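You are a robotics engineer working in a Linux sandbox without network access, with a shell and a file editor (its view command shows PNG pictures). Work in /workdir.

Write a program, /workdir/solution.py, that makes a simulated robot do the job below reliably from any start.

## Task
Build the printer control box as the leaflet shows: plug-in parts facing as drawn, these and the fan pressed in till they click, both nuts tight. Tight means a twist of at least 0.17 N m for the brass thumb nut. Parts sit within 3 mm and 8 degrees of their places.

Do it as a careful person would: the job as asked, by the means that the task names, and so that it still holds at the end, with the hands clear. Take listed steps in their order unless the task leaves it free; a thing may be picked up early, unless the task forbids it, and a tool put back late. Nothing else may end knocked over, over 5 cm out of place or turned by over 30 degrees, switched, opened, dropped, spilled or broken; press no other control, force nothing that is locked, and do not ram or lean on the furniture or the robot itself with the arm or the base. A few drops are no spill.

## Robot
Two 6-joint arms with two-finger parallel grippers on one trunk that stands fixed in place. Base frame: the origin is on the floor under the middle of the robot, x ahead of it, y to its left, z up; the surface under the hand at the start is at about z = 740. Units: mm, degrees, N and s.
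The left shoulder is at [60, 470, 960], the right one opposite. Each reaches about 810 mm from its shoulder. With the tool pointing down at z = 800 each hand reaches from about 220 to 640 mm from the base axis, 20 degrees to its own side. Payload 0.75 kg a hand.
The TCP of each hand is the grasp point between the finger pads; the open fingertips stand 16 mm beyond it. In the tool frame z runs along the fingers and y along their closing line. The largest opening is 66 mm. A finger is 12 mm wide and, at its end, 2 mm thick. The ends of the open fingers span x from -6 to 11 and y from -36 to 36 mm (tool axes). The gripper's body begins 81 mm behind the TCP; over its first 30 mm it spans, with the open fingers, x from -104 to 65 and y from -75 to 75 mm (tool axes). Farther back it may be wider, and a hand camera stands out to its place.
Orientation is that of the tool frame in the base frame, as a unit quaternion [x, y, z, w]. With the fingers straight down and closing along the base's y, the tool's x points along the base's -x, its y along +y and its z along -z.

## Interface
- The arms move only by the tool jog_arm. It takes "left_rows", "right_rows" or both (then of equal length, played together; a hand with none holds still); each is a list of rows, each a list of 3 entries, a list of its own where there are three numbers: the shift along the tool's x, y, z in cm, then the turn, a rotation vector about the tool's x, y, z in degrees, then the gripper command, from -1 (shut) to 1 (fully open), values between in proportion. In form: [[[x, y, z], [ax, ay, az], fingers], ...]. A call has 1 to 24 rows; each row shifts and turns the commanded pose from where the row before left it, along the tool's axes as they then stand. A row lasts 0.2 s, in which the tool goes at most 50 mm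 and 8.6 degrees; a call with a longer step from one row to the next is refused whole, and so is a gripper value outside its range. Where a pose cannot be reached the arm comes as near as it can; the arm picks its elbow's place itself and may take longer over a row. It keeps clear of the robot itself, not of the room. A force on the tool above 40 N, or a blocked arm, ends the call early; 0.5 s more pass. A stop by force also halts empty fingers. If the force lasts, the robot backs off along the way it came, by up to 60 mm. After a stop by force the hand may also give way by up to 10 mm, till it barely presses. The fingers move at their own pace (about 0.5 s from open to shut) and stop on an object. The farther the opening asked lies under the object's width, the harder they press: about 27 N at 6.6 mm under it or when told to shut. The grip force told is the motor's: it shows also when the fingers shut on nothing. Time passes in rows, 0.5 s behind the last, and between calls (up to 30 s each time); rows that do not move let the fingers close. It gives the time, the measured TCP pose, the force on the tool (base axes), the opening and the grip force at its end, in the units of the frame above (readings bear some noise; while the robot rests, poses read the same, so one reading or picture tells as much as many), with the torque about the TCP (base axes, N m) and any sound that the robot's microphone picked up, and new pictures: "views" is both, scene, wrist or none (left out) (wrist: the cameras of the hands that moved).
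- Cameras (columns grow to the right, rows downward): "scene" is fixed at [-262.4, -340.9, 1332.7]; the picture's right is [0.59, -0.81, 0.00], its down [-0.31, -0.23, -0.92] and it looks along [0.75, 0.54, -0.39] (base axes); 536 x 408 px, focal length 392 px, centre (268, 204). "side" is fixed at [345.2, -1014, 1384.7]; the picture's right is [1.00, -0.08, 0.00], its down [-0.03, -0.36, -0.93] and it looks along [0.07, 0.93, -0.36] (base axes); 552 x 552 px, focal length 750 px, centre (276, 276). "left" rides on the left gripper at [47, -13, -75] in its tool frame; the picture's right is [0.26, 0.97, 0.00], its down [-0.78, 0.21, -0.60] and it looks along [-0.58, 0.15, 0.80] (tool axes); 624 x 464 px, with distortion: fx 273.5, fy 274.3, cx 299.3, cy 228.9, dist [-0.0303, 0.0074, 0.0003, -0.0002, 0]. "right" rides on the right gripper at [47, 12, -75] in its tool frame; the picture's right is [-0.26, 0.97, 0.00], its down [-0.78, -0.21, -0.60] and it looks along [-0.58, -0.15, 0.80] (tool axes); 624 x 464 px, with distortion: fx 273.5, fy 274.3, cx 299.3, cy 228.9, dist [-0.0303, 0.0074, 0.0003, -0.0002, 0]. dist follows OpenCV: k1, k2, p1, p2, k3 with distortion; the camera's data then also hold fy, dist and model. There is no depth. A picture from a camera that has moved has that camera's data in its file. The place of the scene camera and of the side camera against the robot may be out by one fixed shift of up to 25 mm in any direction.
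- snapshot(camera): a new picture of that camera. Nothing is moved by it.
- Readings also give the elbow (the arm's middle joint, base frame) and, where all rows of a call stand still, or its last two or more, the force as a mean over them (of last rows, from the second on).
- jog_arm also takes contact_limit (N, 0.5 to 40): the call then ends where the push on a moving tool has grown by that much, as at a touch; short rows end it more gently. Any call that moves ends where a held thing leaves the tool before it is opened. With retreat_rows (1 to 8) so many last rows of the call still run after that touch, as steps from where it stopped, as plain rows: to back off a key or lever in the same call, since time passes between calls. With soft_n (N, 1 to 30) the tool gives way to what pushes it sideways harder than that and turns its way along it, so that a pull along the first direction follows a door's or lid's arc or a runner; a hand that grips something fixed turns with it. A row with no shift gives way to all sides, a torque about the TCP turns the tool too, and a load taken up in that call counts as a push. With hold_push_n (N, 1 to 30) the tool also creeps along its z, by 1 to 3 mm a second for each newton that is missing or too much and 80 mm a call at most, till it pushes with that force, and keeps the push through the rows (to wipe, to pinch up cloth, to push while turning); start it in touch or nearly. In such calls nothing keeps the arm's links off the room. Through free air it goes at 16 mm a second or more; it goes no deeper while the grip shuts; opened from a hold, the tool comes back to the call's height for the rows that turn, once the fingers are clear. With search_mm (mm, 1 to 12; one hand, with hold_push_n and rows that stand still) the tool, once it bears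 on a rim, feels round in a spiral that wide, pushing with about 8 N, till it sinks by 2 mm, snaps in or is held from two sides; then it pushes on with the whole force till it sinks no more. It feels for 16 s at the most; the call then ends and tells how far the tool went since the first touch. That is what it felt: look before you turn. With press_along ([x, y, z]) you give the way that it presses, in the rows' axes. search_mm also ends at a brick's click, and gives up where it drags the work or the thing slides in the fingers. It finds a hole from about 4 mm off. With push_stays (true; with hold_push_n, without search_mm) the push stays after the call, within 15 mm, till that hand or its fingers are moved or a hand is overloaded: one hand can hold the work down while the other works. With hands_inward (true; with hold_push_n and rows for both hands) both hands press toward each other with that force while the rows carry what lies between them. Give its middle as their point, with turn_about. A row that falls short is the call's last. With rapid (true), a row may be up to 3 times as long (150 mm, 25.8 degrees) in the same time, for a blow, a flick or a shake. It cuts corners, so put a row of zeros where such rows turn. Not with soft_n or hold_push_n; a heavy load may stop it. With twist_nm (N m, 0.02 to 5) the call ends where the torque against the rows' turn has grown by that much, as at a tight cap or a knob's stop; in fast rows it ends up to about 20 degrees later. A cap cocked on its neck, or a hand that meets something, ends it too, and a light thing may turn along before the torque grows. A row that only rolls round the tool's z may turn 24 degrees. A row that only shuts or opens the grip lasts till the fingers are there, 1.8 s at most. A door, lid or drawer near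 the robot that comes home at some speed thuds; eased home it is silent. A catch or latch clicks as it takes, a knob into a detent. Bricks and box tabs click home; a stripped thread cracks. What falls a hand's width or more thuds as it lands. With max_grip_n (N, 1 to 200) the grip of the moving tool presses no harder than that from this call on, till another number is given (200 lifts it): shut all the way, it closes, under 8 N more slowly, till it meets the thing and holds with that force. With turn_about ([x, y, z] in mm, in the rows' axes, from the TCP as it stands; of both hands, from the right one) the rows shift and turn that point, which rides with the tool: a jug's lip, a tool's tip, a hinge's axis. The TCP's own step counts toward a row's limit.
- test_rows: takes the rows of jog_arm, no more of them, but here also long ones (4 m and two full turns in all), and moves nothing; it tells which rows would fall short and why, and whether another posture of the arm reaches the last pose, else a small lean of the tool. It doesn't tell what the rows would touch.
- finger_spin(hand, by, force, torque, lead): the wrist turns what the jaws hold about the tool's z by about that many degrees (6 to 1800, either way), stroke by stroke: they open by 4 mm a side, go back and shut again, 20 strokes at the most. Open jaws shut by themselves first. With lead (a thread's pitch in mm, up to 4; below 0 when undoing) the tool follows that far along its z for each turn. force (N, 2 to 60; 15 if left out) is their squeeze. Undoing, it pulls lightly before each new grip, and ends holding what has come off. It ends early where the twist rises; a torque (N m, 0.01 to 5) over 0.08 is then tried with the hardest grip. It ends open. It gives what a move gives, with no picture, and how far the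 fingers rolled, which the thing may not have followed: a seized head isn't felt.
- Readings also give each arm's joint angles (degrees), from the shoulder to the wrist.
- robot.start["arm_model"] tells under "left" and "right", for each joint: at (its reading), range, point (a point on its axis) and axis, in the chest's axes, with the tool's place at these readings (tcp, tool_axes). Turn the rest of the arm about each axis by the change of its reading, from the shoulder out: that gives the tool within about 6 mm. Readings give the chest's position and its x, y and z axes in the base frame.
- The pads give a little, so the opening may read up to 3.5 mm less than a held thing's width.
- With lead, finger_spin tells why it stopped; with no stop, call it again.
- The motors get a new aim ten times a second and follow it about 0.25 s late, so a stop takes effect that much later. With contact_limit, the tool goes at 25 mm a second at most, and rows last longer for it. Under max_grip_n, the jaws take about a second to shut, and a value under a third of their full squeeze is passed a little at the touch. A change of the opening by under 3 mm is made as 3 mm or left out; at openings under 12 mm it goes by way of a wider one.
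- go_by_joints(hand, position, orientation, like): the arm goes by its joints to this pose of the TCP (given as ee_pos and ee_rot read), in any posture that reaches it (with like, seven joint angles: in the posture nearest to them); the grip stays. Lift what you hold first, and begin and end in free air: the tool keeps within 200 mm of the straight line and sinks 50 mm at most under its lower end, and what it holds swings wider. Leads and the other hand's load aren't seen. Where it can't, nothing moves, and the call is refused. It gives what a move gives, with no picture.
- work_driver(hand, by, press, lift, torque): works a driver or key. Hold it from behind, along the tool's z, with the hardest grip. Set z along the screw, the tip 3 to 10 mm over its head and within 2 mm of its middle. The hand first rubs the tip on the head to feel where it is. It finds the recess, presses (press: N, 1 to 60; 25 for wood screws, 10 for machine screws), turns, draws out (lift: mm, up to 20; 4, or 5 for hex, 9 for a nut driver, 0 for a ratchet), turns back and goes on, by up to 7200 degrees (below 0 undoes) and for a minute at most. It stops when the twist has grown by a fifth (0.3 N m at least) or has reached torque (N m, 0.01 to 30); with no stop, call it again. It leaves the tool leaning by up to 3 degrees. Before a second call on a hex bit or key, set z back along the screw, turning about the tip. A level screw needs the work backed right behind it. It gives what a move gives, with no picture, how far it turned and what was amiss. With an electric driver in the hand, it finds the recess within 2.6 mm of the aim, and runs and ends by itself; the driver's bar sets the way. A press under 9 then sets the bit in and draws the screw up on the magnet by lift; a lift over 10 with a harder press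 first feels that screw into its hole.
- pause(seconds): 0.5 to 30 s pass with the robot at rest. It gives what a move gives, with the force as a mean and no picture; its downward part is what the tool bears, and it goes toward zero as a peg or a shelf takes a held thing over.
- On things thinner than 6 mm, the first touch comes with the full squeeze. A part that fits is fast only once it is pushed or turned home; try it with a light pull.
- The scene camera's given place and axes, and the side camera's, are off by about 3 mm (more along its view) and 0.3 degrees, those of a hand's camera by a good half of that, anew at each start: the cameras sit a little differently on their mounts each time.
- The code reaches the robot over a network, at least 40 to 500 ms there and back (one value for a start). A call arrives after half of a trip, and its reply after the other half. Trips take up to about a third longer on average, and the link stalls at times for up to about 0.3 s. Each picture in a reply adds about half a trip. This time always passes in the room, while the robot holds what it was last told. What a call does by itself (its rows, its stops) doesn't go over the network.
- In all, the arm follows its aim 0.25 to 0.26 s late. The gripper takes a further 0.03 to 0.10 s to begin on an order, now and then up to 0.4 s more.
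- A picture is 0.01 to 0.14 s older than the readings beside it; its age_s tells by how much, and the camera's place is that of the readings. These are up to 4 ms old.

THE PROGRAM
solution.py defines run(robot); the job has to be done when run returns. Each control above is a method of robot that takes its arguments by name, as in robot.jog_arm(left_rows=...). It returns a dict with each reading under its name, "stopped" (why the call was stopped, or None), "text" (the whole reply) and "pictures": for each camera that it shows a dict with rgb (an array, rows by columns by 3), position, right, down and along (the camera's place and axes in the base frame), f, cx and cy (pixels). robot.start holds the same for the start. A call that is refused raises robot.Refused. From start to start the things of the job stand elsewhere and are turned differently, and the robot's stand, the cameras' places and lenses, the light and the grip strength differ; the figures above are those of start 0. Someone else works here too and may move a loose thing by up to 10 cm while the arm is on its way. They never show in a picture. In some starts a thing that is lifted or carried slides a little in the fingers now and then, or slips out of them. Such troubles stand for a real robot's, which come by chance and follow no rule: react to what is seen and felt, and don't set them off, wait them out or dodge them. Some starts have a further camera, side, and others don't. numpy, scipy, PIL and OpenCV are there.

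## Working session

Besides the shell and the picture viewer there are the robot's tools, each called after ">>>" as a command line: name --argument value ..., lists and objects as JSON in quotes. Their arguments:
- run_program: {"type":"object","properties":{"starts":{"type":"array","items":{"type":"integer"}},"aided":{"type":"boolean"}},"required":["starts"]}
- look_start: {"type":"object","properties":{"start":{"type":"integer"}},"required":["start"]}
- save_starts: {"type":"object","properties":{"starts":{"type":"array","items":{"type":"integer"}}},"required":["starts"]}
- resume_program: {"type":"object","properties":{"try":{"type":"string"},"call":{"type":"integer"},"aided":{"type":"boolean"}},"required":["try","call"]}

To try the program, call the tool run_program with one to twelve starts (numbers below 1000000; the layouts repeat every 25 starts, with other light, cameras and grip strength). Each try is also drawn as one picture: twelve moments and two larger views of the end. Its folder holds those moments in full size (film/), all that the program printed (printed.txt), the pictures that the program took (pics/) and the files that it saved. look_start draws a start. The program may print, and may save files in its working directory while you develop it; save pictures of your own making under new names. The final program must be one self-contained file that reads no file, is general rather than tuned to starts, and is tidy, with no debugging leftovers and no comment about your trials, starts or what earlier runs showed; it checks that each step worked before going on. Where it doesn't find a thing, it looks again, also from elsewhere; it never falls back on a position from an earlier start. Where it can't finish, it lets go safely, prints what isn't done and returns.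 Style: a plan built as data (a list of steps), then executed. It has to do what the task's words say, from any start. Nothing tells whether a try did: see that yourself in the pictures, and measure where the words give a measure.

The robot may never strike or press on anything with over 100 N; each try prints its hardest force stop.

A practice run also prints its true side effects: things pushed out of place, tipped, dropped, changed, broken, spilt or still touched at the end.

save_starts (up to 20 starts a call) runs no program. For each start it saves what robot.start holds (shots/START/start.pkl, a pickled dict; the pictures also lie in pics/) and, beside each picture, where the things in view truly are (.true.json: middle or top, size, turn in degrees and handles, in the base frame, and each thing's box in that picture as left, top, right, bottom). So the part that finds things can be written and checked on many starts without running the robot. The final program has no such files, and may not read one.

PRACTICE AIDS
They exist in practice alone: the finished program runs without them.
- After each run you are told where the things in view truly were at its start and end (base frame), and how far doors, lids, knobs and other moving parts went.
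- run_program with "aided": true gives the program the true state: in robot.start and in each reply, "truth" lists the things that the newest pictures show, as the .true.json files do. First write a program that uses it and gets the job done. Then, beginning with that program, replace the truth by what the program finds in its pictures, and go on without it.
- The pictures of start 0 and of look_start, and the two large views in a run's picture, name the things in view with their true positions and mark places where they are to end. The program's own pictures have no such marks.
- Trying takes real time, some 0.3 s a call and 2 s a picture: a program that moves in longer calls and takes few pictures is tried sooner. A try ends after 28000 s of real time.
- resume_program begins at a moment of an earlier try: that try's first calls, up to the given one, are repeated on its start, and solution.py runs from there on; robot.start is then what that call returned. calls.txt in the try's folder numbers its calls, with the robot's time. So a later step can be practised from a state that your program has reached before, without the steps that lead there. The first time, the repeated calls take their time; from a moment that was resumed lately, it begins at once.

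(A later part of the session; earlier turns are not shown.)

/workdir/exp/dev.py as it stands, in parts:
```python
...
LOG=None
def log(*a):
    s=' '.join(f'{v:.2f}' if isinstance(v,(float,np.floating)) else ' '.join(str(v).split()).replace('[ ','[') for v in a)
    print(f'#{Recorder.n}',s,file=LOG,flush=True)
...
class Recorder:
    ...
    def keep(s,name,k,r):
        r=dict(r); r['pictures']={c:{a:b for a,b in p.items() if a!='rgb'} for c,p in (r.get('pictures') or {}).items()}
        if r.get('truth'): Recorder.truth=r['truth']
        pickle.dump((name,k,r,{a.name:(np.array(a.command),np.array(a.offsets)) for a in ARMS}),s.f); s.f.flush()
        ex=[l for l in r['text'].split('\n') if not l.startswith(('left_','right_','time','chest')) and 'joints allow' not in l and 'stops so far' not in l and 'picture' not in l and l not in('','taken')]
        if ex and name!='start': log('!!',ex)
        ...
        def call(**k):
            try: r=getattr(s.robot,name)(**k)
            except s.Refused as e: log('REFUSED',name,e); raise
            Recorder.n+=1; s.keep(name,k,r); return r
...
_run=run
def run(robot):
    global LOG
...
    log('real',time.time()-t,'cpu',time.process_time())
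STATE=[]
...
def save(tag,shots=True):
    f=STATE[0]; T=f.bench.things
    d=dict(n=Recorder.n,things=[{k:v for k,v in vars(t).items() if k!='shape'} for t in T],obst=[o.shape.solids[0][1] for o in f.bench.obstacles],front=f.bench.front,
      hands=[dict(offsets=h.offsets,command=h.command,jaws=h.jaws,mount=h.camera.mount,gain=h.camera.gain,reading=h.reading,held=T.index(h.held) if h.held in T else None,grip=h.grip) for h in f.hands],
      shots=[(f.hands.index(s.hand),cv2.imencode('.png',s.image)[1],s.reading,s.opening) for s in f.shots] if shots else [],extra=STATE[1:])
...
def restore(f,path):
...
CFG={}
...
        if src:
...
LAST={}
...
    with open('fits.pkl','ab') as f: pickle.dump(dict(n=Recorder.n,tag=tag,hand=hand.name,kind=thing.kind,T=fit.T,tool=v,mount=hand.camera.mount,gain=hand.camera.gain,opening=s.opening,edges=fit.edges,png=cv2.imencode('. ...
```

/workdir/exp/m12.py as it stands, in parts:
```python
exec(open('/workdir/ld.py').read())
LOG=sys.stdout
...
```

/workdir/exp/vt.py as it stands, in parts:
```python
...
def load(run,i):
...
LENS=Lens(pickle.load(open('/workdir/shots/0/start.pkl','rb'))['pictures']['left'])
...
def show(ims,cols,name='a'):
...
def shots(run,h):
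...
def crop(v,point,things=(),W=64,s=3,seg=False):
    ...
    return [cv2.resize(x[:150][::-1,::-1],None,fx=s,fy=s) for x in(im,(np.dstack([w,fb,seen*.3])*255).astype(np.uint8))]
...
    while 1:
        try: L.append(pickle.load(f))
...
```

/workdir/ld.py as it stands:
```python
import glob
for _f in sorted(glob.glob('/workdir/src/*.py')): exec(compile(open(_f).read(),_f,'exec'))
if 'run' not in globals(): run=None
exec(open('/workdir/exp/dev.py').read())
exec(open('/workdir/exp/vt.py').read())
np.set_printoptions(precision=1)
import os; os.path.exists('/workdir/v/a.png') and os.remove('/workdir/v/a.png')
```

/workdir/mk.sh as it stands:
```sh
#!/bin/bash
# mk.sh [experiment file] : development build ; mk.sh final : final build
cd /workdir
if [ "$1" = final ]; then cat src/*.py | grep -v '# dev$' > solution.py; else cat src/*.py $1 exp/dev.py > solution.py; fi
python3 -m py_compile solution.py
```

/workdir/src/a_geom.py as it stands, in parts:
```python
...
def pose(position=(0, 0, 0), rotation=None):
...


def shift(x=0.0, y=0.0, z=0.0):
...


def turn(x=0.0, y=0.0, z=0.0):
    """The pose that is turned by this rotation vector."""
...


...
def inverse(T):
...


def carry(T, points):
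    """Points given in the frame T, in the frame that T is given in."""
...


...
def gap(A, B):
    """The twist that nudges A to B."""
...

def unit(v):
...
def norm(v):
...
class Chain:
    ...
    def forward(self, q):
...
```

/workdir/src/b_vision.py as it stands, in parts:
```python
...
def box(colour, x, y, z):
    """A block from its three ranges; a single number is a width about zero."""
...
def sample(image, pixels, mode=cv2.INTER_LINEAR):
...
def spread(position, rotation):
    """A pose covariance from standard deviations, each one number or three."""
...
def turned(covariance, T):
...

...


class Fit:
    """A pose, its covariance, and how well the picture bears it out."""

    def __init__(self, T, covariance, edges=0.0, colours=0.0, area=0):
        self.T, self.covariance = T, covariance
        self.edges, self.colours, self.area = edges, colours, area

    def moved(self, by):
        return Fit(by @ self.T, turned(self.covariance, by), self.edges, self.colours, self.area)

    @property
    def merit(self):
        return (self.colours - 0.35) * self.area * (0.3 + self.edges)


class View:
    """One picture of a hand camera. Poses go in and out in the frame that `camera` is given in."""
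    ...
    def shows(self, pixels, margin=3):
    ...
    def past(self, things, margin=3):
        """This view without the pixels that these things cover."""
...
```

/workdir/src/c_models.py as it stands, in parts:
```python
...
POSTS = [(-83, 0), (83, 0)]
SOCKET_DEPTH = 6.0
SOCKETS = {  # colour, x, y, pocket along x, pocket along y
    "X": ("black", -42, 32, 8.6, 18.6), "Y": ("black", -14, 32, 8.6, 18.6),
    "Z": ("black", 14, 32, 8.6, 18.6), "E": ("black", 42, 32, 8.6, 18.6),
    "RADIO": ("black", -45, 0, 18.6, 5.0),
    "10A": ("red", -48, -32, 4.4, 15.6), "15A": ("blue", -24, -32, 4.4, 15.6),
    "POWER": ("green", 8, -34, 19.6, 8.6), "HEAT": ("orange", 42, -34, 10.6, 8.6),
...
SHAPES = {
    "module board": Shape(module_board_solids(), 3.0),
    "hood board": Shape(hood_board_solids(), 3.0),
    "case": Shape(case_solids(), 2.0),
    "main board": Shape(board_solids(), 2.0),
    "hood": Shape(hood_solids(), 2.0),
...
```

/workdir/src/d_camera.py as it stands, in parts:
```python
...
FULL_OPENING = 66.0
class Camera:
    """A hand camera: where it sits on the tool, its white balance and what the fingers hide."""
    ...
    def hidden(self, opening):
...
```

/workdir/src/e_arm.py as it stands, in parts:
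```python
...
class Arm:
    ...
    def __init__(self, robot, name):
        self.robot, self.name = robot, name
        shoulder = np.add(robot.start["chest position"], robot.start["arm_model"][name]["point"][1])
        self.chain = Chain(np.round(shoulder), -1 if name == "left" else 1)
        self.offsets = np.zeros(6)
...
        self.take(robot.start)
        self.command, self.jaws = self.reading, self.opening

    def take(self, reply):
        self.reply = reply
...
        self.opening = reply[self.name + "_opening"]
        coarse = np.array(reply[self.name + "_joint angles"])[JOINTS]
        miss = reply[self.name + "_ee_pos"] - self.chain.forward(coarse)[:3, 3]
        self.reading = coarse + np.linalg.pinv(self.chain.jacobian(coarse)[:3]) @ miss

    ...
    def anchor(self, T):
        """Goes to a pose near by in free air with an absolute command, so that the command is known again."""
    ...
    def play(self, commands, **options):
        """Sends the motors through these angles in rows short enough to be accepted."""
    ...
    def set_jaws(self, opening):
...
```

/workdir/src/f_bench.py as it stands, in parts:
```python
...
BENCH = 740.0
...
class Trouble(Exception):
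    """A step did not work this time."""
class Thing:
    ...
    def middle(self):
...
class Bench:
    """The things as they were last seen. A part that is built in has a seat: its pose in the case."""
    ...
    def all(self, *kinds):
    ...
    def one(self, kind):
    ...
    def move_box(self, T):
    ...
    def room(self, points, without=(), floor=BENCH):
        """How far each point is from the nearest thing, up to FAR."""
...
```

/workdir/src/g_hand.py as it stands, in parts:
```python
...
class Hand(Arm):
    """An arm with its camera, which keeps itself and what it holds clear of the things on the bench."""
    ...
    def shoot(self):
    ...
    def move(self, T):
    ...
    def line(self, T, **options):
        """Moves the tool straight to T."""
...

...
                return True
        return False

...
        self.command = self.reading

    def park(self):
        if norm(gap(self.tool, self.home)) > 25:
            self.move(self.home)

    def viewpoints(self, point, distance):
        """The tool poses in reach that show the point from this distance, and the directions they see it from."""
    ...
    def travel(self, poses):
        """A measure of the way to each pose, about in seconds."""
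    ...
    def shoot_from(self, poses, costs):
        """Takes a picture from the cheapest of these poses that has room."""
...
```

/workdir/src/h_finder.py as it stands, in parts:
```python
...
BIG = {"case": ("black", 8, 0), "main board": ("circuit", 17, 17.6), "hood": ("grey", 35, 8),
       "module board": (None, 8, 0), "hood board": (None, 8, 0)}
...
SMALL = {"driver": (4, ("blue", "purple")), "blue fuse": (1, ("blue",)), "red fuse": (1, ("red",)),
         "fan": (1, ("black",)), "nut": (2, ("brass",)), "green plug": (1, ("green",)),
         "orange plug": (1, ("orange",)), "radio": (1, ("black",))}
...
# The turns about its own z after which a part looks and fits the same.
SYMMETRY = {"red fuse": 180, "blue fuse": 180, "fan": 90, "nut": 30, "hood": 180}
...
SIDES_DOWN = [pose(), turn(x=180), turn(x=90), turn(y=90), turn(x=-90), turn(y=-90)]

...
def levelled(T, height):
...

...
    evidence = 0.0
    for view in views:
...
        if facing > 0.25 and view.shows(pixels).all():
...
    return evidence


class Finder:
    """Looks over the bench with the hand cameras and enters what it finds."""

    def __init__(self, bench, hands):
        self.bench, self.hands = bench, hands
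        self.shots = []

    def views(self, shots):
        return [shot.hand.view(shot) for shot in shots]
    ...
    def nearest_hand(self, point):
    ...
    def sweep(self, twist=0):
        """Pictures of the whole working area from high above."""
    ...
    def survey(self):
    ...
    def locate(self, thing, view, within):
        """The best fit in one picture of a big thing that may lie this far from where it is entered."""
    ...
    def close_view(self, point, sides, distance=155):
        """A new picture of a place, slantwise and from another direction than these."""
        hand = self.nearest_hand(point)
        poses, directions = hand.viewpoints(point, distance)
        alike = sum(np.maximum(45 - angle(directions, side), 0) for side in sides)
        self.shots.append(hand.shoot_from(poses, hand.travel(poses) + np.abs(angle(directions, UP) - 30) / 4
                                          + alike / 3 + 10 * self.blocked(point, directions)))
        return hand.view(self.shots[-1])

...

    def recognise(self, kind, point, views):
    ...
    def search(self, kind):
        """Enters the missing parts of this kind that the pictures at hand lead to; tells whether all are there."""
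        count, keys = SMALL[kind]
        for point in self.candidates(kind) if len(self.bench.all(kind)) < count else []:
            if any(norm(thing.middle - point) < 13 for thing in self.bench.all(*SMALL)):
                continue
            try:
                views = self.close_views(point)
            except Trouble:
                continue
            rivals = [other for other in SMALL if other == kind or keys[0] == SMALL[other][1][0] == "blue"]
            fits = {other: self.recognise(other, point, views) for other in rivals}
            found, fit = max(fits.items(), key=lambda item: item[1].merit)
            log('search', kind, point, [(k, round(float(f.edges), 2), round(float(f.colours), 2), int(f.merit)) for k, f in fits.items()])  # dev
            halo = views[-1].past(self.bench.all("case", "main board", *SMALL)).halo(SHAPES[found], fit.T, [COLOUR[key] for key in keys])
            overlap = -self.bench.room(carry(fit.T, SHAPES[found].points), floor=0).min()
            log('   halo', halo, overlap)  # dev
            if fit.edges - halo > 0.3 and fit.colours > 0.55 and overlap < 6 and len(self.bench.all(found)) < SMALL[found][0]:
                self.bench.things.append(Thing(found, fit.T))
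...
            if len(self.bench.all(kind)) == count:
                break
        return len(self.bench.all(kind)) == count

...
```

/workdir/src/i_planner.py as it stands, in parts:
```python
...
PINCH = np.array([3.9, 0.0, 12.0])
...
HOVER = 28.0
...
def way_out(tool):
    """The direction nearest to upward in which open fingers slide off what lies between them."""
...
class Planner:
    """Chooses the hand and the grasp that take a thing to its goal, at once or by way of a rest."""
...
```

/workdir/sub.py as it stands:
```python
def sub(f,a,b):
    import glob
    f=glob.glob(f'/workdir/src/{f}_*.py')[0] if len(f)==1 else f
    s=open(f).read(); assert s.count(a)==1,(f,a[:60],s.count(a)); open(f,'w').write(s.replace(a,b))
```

```bash
cd /workdir && cat >> src/h_finder.py <<'E'

    def settle(self, thing):
        """Enters a part at the height where it just touches what it lies on."""
        level = self.bench.level(thing.middle)
        if abs(thing.bottom - level) < 4:
            thing.T = shift(z=level - thing.bottom) @ thing.T
        elif thing.bottom < BENCH + 4:
            thing.T = shift(z=BENCH - thing.bottom) @ thing.T

    def find_parts(self):
        """Finds every small part that is not entered yet, with new sweeps if need be."""
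        for twist in (12, -15, 25):
            missing = [kind for kind in SMALL if not self.search(kind)]
            if not missing:
                return
            self.shots = self.sweep(twist)
        raise Trouble("not found: " + ", ".join(missing))

    def find_again(self, thing):
        """Looks for a thing that is not where it was entered: first round that place, then everywhere."""
        point = np.r_[thing.middle[:2], BENCH + 25]
        self.shots = []
        if thing.kind in BIG:
            return self.follow_big(thing)
        self.bench.things.remove(thing)
        self.close_view(point, [self.close_view(point, [], 230).camera[:3, 3] - point], 230)
        self.find_parts()

    def follow_big(self, thing):
        sides = []
        for distance in (260, 320, 260, 320):
            view = self.close_view(thing.middle, sides, distance)
            sides.append(view.camera[:3, 3] - thing.middle)
            fit = self.locate(thing, view, 160)
            if fit.edges > 0.5 and fit.colours > 0.5:
                moved, thing.T = norm(gap(thing.T, fit.T)), fit.T
                if moved < 10:
                    return
        raise Trouble("the %s was not found again" % thing.kind)

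    def tell_front(self, thing):
        """Turns the entry of a plug or the radio so that its front is where pictures show its mark."""
        turns = [turn(z=yaw) for yaw in range(0, 360, 90 if thing.kind == "orange plug" else 180)]
        views = []
        for _ in range(4):
            hand = self.nearest_hand(thing.middle)
            poses, directions = hand.viewpoints(thing.middle, 150)
            evidence = np.array([mark_evidence(thing.kind, thing.T @ one, views) for one in turns])
            fronts = np.array([-(thing.T @ one)[:3, 1] for one in turns])
            unseen = (np.abs(evidence) < 0.3) & (fronts[:, 2] > -0.55)
            if np.diff(np.sort(evidence))[-1] > 0.35 and not (unseen.any() and evidence.max() < 0.35):
                break
            news = np.clip(directions @ fronts[unseen if unseen.any() else fronts[:, 2] > -0.55].T, 0.25, 0.65).sum(1)
            self.shots.append(hand.shoot_from(poses, hand.travel(poses) - 30 * news + 10 * self.blocked(thing.middle, directions)))
            view = hand.view(self.shots[-1])
            seen = view.fit(thing.shape, thing.T, spread(2.5, 3))
            view.camera = thing.T @ inverse(seen.T) @ view.camera
            views.append(view)
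        evidence = [mark_evidence(thing.kind, thing.T @ one, views) for one in turns]
        log('front', thing.kind, np.array(evidence) * 10, len(views))  # dev
        thing.T = thing.T @ turns[np.argmax(evidence)]
E
python3 - <<'E'
exec(open('/workdir/sub.py').read())
s=open('src/h_finder.py').read()
a=s.index('def hole_evidence'); b=s.index('class Finder')
s=s[:a]+'''def mark_evidence(kind, T, views):
    """Above zero where the pictures show a part's mark on the face that T makes its front, below where not."""
    across, y, mark, plain = MARKS[kind]
    evidence = 0.0
    for view in views:
        pixels = view.pixels(carry(T, [[(x, y, z) for x in across] for z in (mark, plain)]))
        facing = -T[:3, 1] @ unit(view.camera[:3, 3] - carry(T, (0, y, mark)))
        if facing > 0.25 and view.shows(pixels).all():
            ratio = np.divide(*sample(view.image, pixels).max(2).mean(1) + 10)
            evidence += facing * np.clip(4 * (ratio - 1.3) if kind == "radio" else 5 * (0.75 - ratio), -1, 1)
    return evidence


'''+s[b:]
open('src/h_finder.py','w').write(s)
sub('h','SIDES_DOWN = ','''# The wire holes or shield that mark a front: places across it, its y, the mark's height and that of a plain strip.
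MARKS = {"green plug": ((-7.6, -2.5, 2.5, 7.6), -6, 13.5, 18.2), "orange plug": ((-2.5, 2.5), -6, 13.5, 18.2),
         "radio": ((-4, 0, 4), -2, 15, 24)}
SIDES_DOWN = ''')
sub('h','''        blocked = np.any([self.bench.room(point + reach * directions) < 8 for reach in (25, 40)], axis=0)
''','')
sub('h','10 * blocked))\n        return hand.view(self.shots[-1])\n','''10 * self.blocked(point, directions)))
        return hand.view(self.shots[-1])

    def blocked(self, point, directions):
        return np.any([self.bench.room(point + reach * directions) < 8 for reach in (28, 42)], axis=0)
''')
sub('h','''                self.bench.things.append(Thing(found, fit.T))
''','''                self.bench.things.append(Thing(found, fit.T))
                if found in MARKS:
                    self.tell_front(self.bench.things[-1])
                self.settle(self.bench.things[-1])
''')
sub('e','''        self.reply = reply
''','''        self.reply = reply
        self.clicked |= "click" in reply["text"]
''')
sub('e','        self.take(robot.start)\n','        self.clicked = False\n        self.take(robot.start)\n')
sub('g','''    def park(self):''','''    def reach(self, T, tolerance=1.0):
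        """Moves straight to T and corrects what the joints fell short of."""
        for _ in range(3):
            self.line(T)
            if norm(gap(self.tool, T)[:3]) < tolerance:
                return True
        return False

    def push(self, force, rows=6, **options):
        """Presses straight down. The robot moves the command itself meanwhile, so anchor afterwards."""
        self.play([self.command] * rows, hold_push_n=force, press_along=(-self.tool[2, :3]).tolist(), **options)
        self.command = self.reading

    def park(self):''')
E
cat > src/j_builder.py <<'E'


# ---------------------------------------------------------------- handling the things

IN_HAND = spread((1.5, 0.3, 1.5), (1.5, 6, 1.5))
# How far above its seat each thing first meets what takes it.
LEAD_IN = {"main board": 8, "hood": 14, "nut": 6, "fan": 9}


class Builder:
    def __init__(self, robot):
        self.robot, self.bench = robot, Bench()
        self.hands = [Hand(robot, name, self.bench) for name in ("left", "right")]
        self.finder, self.planner = Finder(self.bench, self.hands), Planner(self.bench, self.hands)

    def look_over_bench(self):
        self.bench.things.clear()
        self.finder.survey()
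        self.bench.one("case").seat = pose()

    def find_parts(self):
        self.finder.find_parts()

    def see(self, hand, thing, T, covariance):
        """Where a loose thing is, seen from where the hand stands; None if it is not near T."""
        near = [other for other in self.bench.all(*SMALL) if other is not thing and norm(other.middle - thing.middle) < 60]
        fit = hand.view(hand.shoot()).past(near, 1).fit(thing.shape, T, covariance, (14, 9, 5, 3, 2, 2))
        miss = np.r_[carry(fit.T, thing.shape.middle) - carry(T, thing.shape.middle), gap(T, fit.T)[3:]]
        log('see', thing.kind, fit.edges, fit.colours, miss)  # dev
        dump('see', hand, thing, fit)  # dev
        return fit.T if fit.edges > 0.25 and fit.colours > 0.5 and norm(miss[:3]) < 10 and norm(miss[3:]) < 12 else None

    def take_hold(self, thing, way):
        """Brings the fingers round a thing, looking twice on the way, and shuts them."""
        hand, T = self.finder.call(way.hand), thing.T
        out = way_out(T @ way.grasp)
        hand.jaws = min(way.opening + 14, FULL_OPENING)
        hand.move(pose(HOVER * out) @ T @ way.grasp)
        for height, covariance in ((10, spread(3, (2, 2, 5))), (0, spread(1.5, (1, 1, 3)))):
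            T = self.see(hand, thing, T, covariance)
            if T is None:
                hand.line(pose(HOVER * out) @ hand.tool)
                self.finder.find_again(thing)
                raise Trouble("the %s was not where it had been" % thing.kind)
            if height:
                hand.set_jaws(way.opening)
            hand.reach(pose(height * out) @ T @ way.grasp, 2.0 if height else 1.0)
            log('at', height, gap(hand.tool, pose(height * out) @ T @ way.grasp))  # dev
        hand.set_jaws(0)
        log('grip', way.width, hand.opening)  # dev
        if not way.width - 4.5 < hand.opening < way.width + 2:
            self.release(hand, way.opening)
            raise Trouble("the %s was not gripped" % thing.kind)
        hand.held, hand.grip = thing, inverse(way.grasp)
        hand.grip[[0, 2], 3] = (inverse(hand.tool) @ T)[[0, 2], 3]
        return hand

    def release(self, hand, opening, rise=HOVER):
        if hand.held:
            hand.held.T = hand.tool @ hand.grip
        hand.set_jaws(opening)
        hand.held = None
        hand.line(pose(rise * way_out(hand.tool)) @ hand.tool)

    def see_in_hand(self, hand):
        """Measures how the held thing sits in the fingers; gives the picture."""
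        view, thing = hand.view(hand.shoot()), hand.held
        fit = view.fit(thing.shape, hand.tool @ hand.grip, about(turned(IN_HAND, hand.tool), hand.tool[:3, :3] @ (PINCH - hand.grip[:3, 3])), (12, 8, 5, 3, 2, 2))
        grip = inverse(hand.tool) @ fit.T
        log('in hand', fit.edges, fit.colours, gap(hand.grip, grip), hand.opening)  # dev
        dump('hand', hand, thing, fit)  # dev
        if fit.colours < 0.4:
            self.release(hand, FULL_OPENING)
            self.finder.find_again(thing)
            raise Trouble("the %s left the fingers" % thing.kind)
        hand.grip, thing.T = grip, fit.T
        return view

    def see_box(self, hand, view, covariance):
        """Measures where the case stands by the uppermost big thing in it."""
        built = self.bench.box()
        top = max((thing for thing in built if thing.kind in BIG), key=lambda thing: thing.seat[2, 3])
        covers = [thing for thing in built if thing.kind in SMALL and thing.seat[2, 3] >= top.seat[2, 3]]
        fit = view.past(covers + [hand.held] * bool(hand.held), 6).fit(top.shape, top.T, covariance, (14, 9, 5, 3, 2, 2))
        log('box', top.kind, fit.edges, fit.colours, gap(top.T, fit.T), np.sqrt(np.diag(fit.covariance)))  # dev
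        dump('box', hand, top, fit)  # dev
        if fit.edges > 0.35:
            self.bench.move_box(fit.T @ inverse(top.seat))
        return fit.edges > 0.35

    def set_down(self, hand, way):
        thing = hand.held
        hand.move(shift(z=15) @ way.goal @ inverse(hand.grip))
        self.see_in_hand(hand)
        tool = way.goal @ inverse(hand.grip)
        hand.reach(shift(z=3) @ tool)
        for depth in (0, 1.5, 3, 4.5, 6):
            hand.line(shift(z=-depth) @ tool)
            log('down', depth, gap(hand.tool, tool), hand.reply[hand.name + '_wrist_force'])  # dev
            if hand.tool[2, 3] - tool[2, 3] + depth > 1.8:
                break
        self.release(hand, way.width + 12)
        if self.see(hand, thing, thing.T, spread(2, 5)) is None:
            self.finder.find_again(thing)
        else:
            thing.T = way.goal

    def bring(self, kind, seat):
        """Gets a loose thing of this kind into a hand that can build it in; gives the hand and the way."""
        for _ in range(5):
            thing = min((one for one in self.bench.all(kind) if one.seat is None), key=lambda one: one.middle[0])
            case = levelled(self.bench.one("case").T, BENCH)
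            seats = [seat @ turn(z=yaw) for yaw in range(0, 360, SYMMETRY.get(kind, 360))]
            self.bench.move_box(case)
            way = self.planner.way(thing, [case @ one for one in seats])
            hand = self.take_hold(thing, way)
            hand.line(shift(z=20) @ hand.tool)
            self.see_in_hand(hand)
            if way.final:
                return hand, way, inverse(case) @ way.goal
            self.set_down(hand, way)
        raise Trouble("the %s could not be turned the right way up" % kind)

    def line_up(self, hand, seat, height):
        """Holds the thing this far above its seat, corrected by pictures that show both."""
        def aim(above):
            return self.bench.one("case").T @ shift(z=above) @ seat @ inverse(hand.grip)

        hand.move(aim(height + 20))
        self.see_box(hand, self.see_in_hand(hand), spread(5, 1.5))
        for _ in range(4):
            hand.reach(aim(height), 0.7)
            self.see_box(hand, self.see_in_hand(hand), spread(1.5, 0.6))
            miss = gap(hand.held.T, aim(height) @ hand.grip)
            log('miss', miss)  # dev
            if norm(miss[:2]) < 0.8 and norm(miss[3:]) < 2.5:
                break
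        return aim(0)

    def draw_case_near(self):
        case = self.bench.one("case")
        self.case_home = case.T
        self.bench.move_box(levelled(case.T, BENCH))
        way = self.planner.way(case, [shift(self.bench.front + 64 - case.T[0, 3]) @ case.T])
        hand = self.take_hold(case, way)
        hand.reach(pose(way.goal[:3, 3] - case.T[:3, 3]) @ hand.tool, 3)
        self.release(hand, way.opening + 10, 40)
        self.finder.follow_big(case)

    def build_in(self, kind, seat):
        hand, way, seat = self.bring(kind, seat)
        thing = hand.held
        tool = self.line_up(hand, seat, LEAD_IN.get(kind, SOCKET_DEPTH) + 3)
        hand.clicked = False
        hand.line(shift(z=1 if kind in SMALL else -1) @ tool)
        log('lowered', gap(hand.tool, tool), hand.reply[hand.name + '_wrist_force'])  # dev
        self.see_box(hand, self.see_in_hand(hand), spread(1.5, 0.6))
        log('left', gap(thing.T, self.bench.one("case").T @ seat))  # dev
        if kind == "nut":
            for _ in range(4):
                hand.take(self.robot.finger_spin(hand=hand.name, by=1800, torque=0.25, lead=1.0))
                log('spun', gap(hand.tool, tool), hand.reply['stopped'])  # dev
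                if "twist" in hand.reply["text"]:
                    break
            hand.command, hand.held = hand.reading, None
        elif kind in SMALL:
            hand.push(25, search_mm=3)
            log('pushed', gap(hand.tool, tool), hand.reply[hand.name + '_wrist_force'], hand.clicked)  # dev
            self.see_box(hand, self.see_in_hand(hand), spread(1.5, 0.6))
            log('left', gap(thing.T, self.bench.one("case").T @ seat))  # dev
        self.release(hand, way.width + 6, 35)
        log('risen', gap(hand.tool, tool))  # dev
        hand.anchor(shift(z=5) @ hand.tool)
        thing.seat = seat
        self.bench.move_box(self.bench.one("case").T)
E
cat > src/k_plan.py <<'E'


# ---------------------------------------------------------------- the plan

Step = namedtuple("Step", "words action details")
BOARD_SEAT = shift(z=11.6)
HOOD_SEAT = shift(z=14)
PLUG_INS = [("driver", "X"), ("driver", "Y"), ("driver", "Z"), ("driver", "E"), ("radio", "RADIO"),
            ("red fuse", "10A"), ("blue fuse", "15A"), ("green plug", "POWER"), ("orange plug", "HEAT")]
PLAN = [
    Step("look over the bench", Builder.look_over_bench, ()),
    Step("find the small parts", Builder.find_parts, ()),
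    Step("draw the case within reach", Builder.draw_case_near, ()),
    Step("lay the main board on its pins", Builder.build_in, ("main board", BOARD_SEAT)),
    *[Step("plug the %s into socket %s" % (kind, name), Builder.build_in, (kind, BOARD_SEAT @ shift(*SOCKETS[name][1:3])))
      for kind, name in PLUG_INS],
    Step("put the hood on", Builder.build_in, ("hood", HOOD_SEAT)),
    *[Step("screw a nut on", Builder.build_in, ("nut", shift(x, y, 52))) for x, y in POSTS],
    Step("press the fan into the hood", Builder.build_in, ("fan", shift(z=47))),
]


def run(robot):
    builder = Builder(robot)
    for number, step in enumerate(PLAN):
        if skip(builder, number): continue  # dev
        for attempt in range(3):
            try:
                step.action(builder, *step.details)
                break
            except Trouble as trouble:
                log('TROUBLE', trouble)  # dev
E
python3 - <<'E'
exec(open('/workdir/sub.py').read())
sub('b','''class Fit:''','''def about(covariance, pivot):
    """The covariance of a pose whose turns go about a point this far from its origin."""
    lever = np.eye(6)
    lever[:3, 3:] = np.radians(np.cross(np.eye(3), pivot))
    return lever @ covariance @ lever.T


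class Fit:''')
sub('h','"fan": 90, "nut": 30}','"fan": 90, "nut": 30, "hood": 180}')
sub('exp/dev.py',"""    LOG=open('log.txt','w'); pickle.dump(robot.start,open('start.pkl','wb')); t=time.time()
    try: _run(Recorder(robot))
    except Exception: log(traceback.format_exc()); print(traceback.format_exc()[-300:])
""","""    LOG=open('log.txt','w'); t=time.time(); rec=Recorder(robot); CFG.update(eval(open('/workdir/cfg.txt').read()))
    if robot.start['time']>0:
        src=CFG['from']; first=pickle.load(open(f'/workdir/runs/{src[0]}/start.pkl','rb')); rec.start={**first,**robot.pause(seconds=.5),'pictures':first['pictures']}; Recorder.n+=1; rec.keep('pause',{},rec.start)
    else: CFG['from']=None
    pickle.dump(rec.start,open('start.pkl','wb'))
    try: _run(rec)
    except Exception: log(traceback.format_exc()[-900:]); print('CRASH')
    save('end',False)
""")
open('exp/dev.py','a').write('''CFG={}
def skip(b,number):
    src=CFG['from']
    if not STATE:
        STATE.extend([b.finder,{}])
        if src:
            d=restore(b.finder,f'/workdir/runs/{src[0]}/state_{src[1]}.pkl'); b.bench.one('case').seat=pose()
            if d['extra']: vars(b).update(d['extra'][0])
    STATE[1]={k:v for k,v in vars(b).items() if k in('case_home',)}
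    if src and number<src[2] or number in CFG.get('skip',()): return True
    if number<=CFG.get('last',99)+1: save(number,number<=2); log('== STEP',number,PLAN[number].words)
    return number>CFG.get('last',99)
LAST={}
_shoot=Hand.shoot
def _s(h): LAST[h.name]=_shoot(h); return LAST[h.name]
Hand.shoot=_s
def dump(tag,hand,thing,fit):
    s=LAST[hand.name]; v=hand.chain.forward(s.reading+hand.offsets)
    with open('fits.pkl','ab') as f: pickle.dump(dict(n=Recorder.n,tag=tag,hand=hand.name,kind=thing.kind,T=fit.T,tool=v,mount=hand.camera.mount,gain=hand.camera.gain,opening=s.opening,edges=fit.edges,png=cv2.imencode('.jpg',s.image,[1,98,cv2.IMWRITE_JPEG_SAMPLING_FACTOR,cv2.IMWRITE_JPEG_SAMPLING_FACTOR_444])[1]),f)
''')
open('exp/vt.py','a').write('''def fits(run):
    f=open(f'/workdir/runs/{run}/fits.pkl','rb'); L=[]
    while 1:
        try: L.append(pickle.load(f))
        except Exception: return L
def fview(d):
    c=Camera.__new__(Camera); c.lens=LENS; c.mount=d['mount']
    return View(LENS,cv2.imdecode(d['png'],1)*d['gain'],d['tool']@d['mount'],c.hidden(d['opening']))
''')
E
cat > fv.py <<'E'
# fv.py cols W scale run:n,n,... : overlays of logged fits
exec(open('/workdir/ld.py').read())
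cols,W,s=int(sys.argv[1]),int(sys.argv[2]),float(sys.argv[3]); ims=[]
for spec in sys.argv[4:]:
    r,ns=spec.split(':'); F=fits(glob.glob(f'/workdir/runs/{r}*')[0].split('/')[-1])
    for n in map(int,ns.split(',')):
        D=[d for d in F if d['n']==n]; d=D[0]
        ims.append(crop(fview(d),carry(d['T'],SHAPES[d['kind']].middle) if W<400 else carry(d['tool']@d['mount'],(0,0,100)),[(SHAPES[e['kind']],e['T']) for e in D],W,s)); cv2.putText(ims[-1],str(n),(3,14),0,.5,(255,0,0),2)
show(ims,cols)
E
echo "{'from':('010_start5','end',2),'last':8}" > cfg.txt; ./mk.sh
```

```text
(no output)
```

>>> resume_program --try "010_start5" --call 192 --aided true

```text
start 5: the program ran to its end; ended at 3230 s after 2165 calls; force stops 0; side effects: none; picture: runs/011_start5/film.png
truly, at the start (base frame, mm): main board middle [598.0, 312.0, 767.0], turned -84.0 degrees; case hood middle [564.0, -195.0, 769.0], turned -90.0 degrees; motor driver middle [413.0, 317.0, 749.0], turned -121.0 degrees; motor driver middle [558.0, 418.0, 756.0], turned -44.0 degrees; motor driver middle [422.0, 177.0, 748.0], turned -89.0 degrees; motor driver middle [430.0, 419.0, 756.0], turned 37.0 degrees; red blade fuse middle [502.0, 411.0, 751.0], turned -62.0 degrees; blue blade fuse middle [449.0, 292.0, 751.0], turned 15.0 degrees; green terminal plug middle [432.0, -94.0, 754.0], turned 147.0 degrees; orange terminal plug middle [475.0, -71.0, 754.0], turned 91.0 degrees; radio module middle [467.0, 213.0, 762.0], turned -90.0 degrees; case fan middle [422.0, -155.0, 756.0], turned -97.0 degrees; brass thumb nut middle [421.0, -237.0, 751.0], turned -81.0 degrees; brass thumb nut middle [462.0, -299.0, 755.0], turned -90.0 degrees; module board middle [528.0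, 315.0, 748.0], turned -90.0 degrees; control case middle [558.0, 60.0, 769.0], turned -90.0 degrees
truly, at the end (base frame, mm): main board middle [387.0, 64.0, 763.0], turned -86.0 degrees; case hood middle [564.0, -195.0, 769.0], turned -90.0 degrees; motor driver middle [388.0, 320.0, 749.0], turned 119.0 degrees; motor driver middle [558.0, 418.0, 756.0], turned -43.0 degrees; motor driver middle [422.0, 175.0, 748.0], turned -94.0 degrees; motor driver middle [430.0, 419.0, 756.0], turned 37.0 degrees; green terminal plug middle [432.0, -94.0, 754.0], turned 147.0 degrees; orange terminal plug middle [475.0, -71.0, 754.0], turned 91.0 degrees; radio module middle [398.0, 107.0, 764.0], turned -77.0 degrees; case fan middle [422.0, -155.0, 756.0], turned -97.0 degrees; brass thumb nut middle [421.0, -237.0, 751.0], turned -81.0 degrees; brass thumb nut middle [462.0, -299.0, 755.0], turned -90.0 degrees; control case middle [388.0, 65.0, 769.0], turned -86.0 degrees; module board middle [528.0, 314.0, 748.0], turned -90.0 degrees; hood board middle [528.0, -195.0, 747.0], turned -90.0 degrees
```

```bash
cd /workdir && sed 's/-0\. /0 /g; s/\. / /g' runs/011_start5/log.txt | head -60 | cut -c1-190; grep -A22 "STEP 8" runs/011_start5/log.txt | cut -c1-300; tail -1 runs/011_start5/log.txt
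```

```text
#1 == STEP 2 draw the case within reach
#1 way case 0.99 [('left', 14, 14, [394, 58, 740], 0)] 2
#4 see case 0.87 0.97 [-0.7 -0.2 0 0.3 -0.3 0 ]
#8 at 10 [-1.3 0.5 -2.5 0.3 0.4 0 ]
#10 see case 0.88 0.97 [0.1 0.3 -0.4 0.1 0 0 ]
#13 at 0 [-1.1 0.7 -1.9 0 0.5 0 ]
#14 grip 3 2.70
#22 == STEP 3 lay the main board on its pins
#22 way main board 0.00 [('left', 0, 0, [397, 63, 751], 0)] 2
#25 see main board 0.68 0.90 [0 -0.6 0.6 0 -0.4 0 ]
#29 at 10 [0.7 -1.3 2.1 -0.1 0 0.1]
#31 see main board 0.62 0.88 [-0.3 0 -0.1 0.1 0.2 0 ]
#34 at 0 [0.4 -0.7 -2.1 0 0.2 0.1]
#35 grip 14 13.10
#38 in hand 0.58 0.89 [0 0 0.1 -0.1 -0.2 0 ] 13.10
#41 in hand 0.56 0.90 [0 0 -0.2 0.1 -0.2 0 ] 13.10
#41 box case 0.59 0.69 [-0.8 0.2 0 0 0.2 0 ] [2.1 2.2 1.9 1.3 0.9 1.4]
#46 in hand 0.57 0.90 [0.2 -0.1 -0.4 1 0.4 0.2] 13.10
#46 box case 0.76 0.72 [0.4 -0.6 0.4 0.2 -0.1 0 ] [0.2 0.8 0.6 0.4 0.3 0.2]
#46 miss [-0.8 0 -0.4 0.6 0.9 0.2]
#51 in hand 0.53 0.91 [-0.2 0.2 0.5 -1.3 -0.1 -0.2] 13.10
#51 box case 0.82 0.79 [-0.1 -0.2 0.1 0.2 -0.2 0 ] [0.2 0.8 0.6 0.4 0.3 0.2]
#51 miss [0 -0.4 0.6 0.1 -1.5 -0.3]
#52 lowered [-0.8 -0.4 -0.5 0 0.1 0.1] [4.1, -4.5, 12.9]
#54 in hand 0.47 0.91 [-0.1 0.1 0 -0.3 -0.2 0 ] 13.10
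#54 box case 0.88 0.92 [0.5 0.4 -0.3 0 -0.1 0.1] [0 0.5 0.1 0.2 0.2 0.1]
#54 left [-0.4 0.1 -0.8 0 -0.2 0.2]
#56 risen [0.6 -0.5 -34.4 0 0 0.1]
#57 == STEP 4 plug the driver into socket X
#57 way driver 9.15 [('left', 13, 22, [388, 330, 750], 90), ('left', 45, 45, [388, 320, 739], 0), ('left', 0, 0, [428, 105, 751], 0)] 14
#60 see driver 0.85 0.77 [0.2 -0.1 3.2 3.1 0.4 2 ]
#62 at 10 [0 -1 -0.1 0.1 -0.3 0.1]
#64 see driver 0.74 0.76 [0.2 0.6 -0.1 1.2 -2.2 1.8]
#65 at 0 [0 0.2 0 0 -0.2 -0.2]
#66 grip 15.00 14.10
#69 in hand 0.79 0.62 [0.2 -0.1 -0.1 -0.1 1.5 -0.1] 14.10
#72 in hand 0.88 0.70 [0 0 -0.6 -0.9 -2.1 0.1] 14.10
#76 down 0 [0.4 -0.9 0.1 -0.1 -0.1 0 ] [-4.9, 2.5, 7.2]
#77 down 1.50 [-0.1 -0.6 0.1 0 0 -0.1] [-4.6, 2.2, 8.6]
#78 down 3 [-0.4 0 0 0 0.1 0 ] [-6.7, 3.9, 11.9]
#82 see driver 0.40 0.28 [0.2 -2.1 -1.4 4.5 -0.5 0.3]
#94 search driver [388 308 754.] [('driver', 0.76, 0.77, 525), ('blue fuse', 0.41, 0.66, 166)]
#94 halo 0.00 -35.38
#94 way driver 7.94 [('left', 19, 14, [388, 330, 750], 90), ('left', 45, 45, [388, 320, 739], 0), ('left', 0, 0, [428, 105, 751], 0)] 8
#97 see driver 0.69 0.70 [0.1 0.1 -2.7 0.6 -0.6 0.2]
#99 at 10 [0.4 0.7 0.3 -0.1 0 -0.1]
#101 see driver 0.68 0.73 [0.3 0 -0.1 0.5 0 0.3]
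#102 at 0 [-0.4 0.1 0.8 0.1 0.1 0 ]
#103 grip 15.00 14.10
#106 in hand 0.66 0.69 [-0.8 0.1 -0.3 -0.2 0.1 0.8] 13.90
#109 in hand 0.64 0.78 [0.1 0 0.1 -0.1 -0.8 -0.5] 13.90
#113 down 0 [0 -0.4 1 0 0 0 ] [-4.4, 1.1, 4.1]
#114 down 1.50 [0 0.6 1.4 0 0.1 0.1] [-2.1, 1.1, 2.9]
#115 down 3 [0 0.4 2.4 0 0.1 0 ] [-2.4, 0.8, 7.4]
#116 down 4.50 [-0.6 0.5 2.4 0 0.2 -0.2] [-4.1, 2.1, 13.1]
#120 see driver 0.55 0.70 [-0.2 -3.4 2.8 14.8 -1.3 0.2]
#132 search driver [388 312 754.] [('driver', 0.75, 0.72, 492), ('blue fuse', 0.24, 0.46, 41)]
#132 halo 0.00 -34.34
#132 way driver 7.94 [('left', 19, 14, [378, 314, 750], 90), ('left', 44, 45, [388, 320, 739], 0), ('left', 0, 0, [428, 105, 751], 0)] 8
#135 see driver 0.70 0.70 [-0.8 -0.4 -2.8 0.6 -0.8 0.9]
#2116 == STEP 8 plug the radio into socket RADIO
#2116 way radio 0.01 [('left', 3, 0, [396, 107, 751], 0)] 2
#2120 see radio 0.71 0.89 [2.6 1.7 4.1 4.5 0.9 -1.3]
#2124 at 10 [1.5 0.5 3.2 -0.4 -0.1 0.1]
#2126 see radio 0.64 0.89 [0.6 -0.3 0.5 -0.1 -0.6 -0.5]
#2129 at 0 [0.8 1.8 1.5 -0.2 -0.3 -0.1]
#2130 grip 20.60 20.10
#2133 in hand 0.73 0.86 [-1.9 0.2 -0.2 -0.4 -5.1 -0.5] 20.10
#2136 in hand 0.43 0.96 [1.9 -0.7 1.1 1.4 5.1 0.2] 20.10
#2136 box main board 0.67 0.91 [0.5 0.4 0.6 0.5 -0.1 -0.2] [0.1 0.1 0.2 0.2 0.3 0.1]
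#2141 in hand 0.57 0.91 [2.7 -0.2 0.3 0.5 6.3 -0.3] 19.70
#2141 box main board 0.61 0.89 [0.2 -0.6 0.1 0. 0.2 0.1] [0.1 0.1 0.2 0.1 0.2 0.1]
#2141 miss [-5.5 -0.4 2.7 -0.8 6.7 -0.1]
#2146 in hand 0.50 0.90 [-0.7 -1.6 2.2 2.7 0.8 1. ] 19.70
#2146 box main board 0.57 0.91 [-2.2 1. -0. -0. -0. 0.6] [0.1 0.1 0.2 0.1 0.2 0.1]
#2146 miss [-4.6 -2. 4.6 -2.7 1. 1.7]
#2151 in hand 0.52 0.89 [0.2 -0.9 0.3 1.6 0.9 0.8] 19.70
#2151 box main board 0.61 0.91 [-0.8 -1. -0.1 -0. -0.1 0.4] [0.1 0.1 0.2 0.1 0.2 0.1]
#2151 miss [-4.5 -3. 4. -1.8 1.2 1.5]
#2156 in hand 0.57 0.91 [0.2 -0.4 -0.3 0.6 0.2 0.4] 19.70
#2156 box main board 0.62 0.91 [-1.2 -0.2 -0. -0. 0.1 0.6] [0.1 0.1 0.2 0.1 0.2 0.1]
#2156 miss [-4.6 -3.3 3.7 -1. 0.4 1. ]
#2157 lowered [-2.2 1.3 -4.8 -0. 0.8 0. ] [6.4, -2.2, 4.2]
#2165 real 2638.83 cpu 213.13
```

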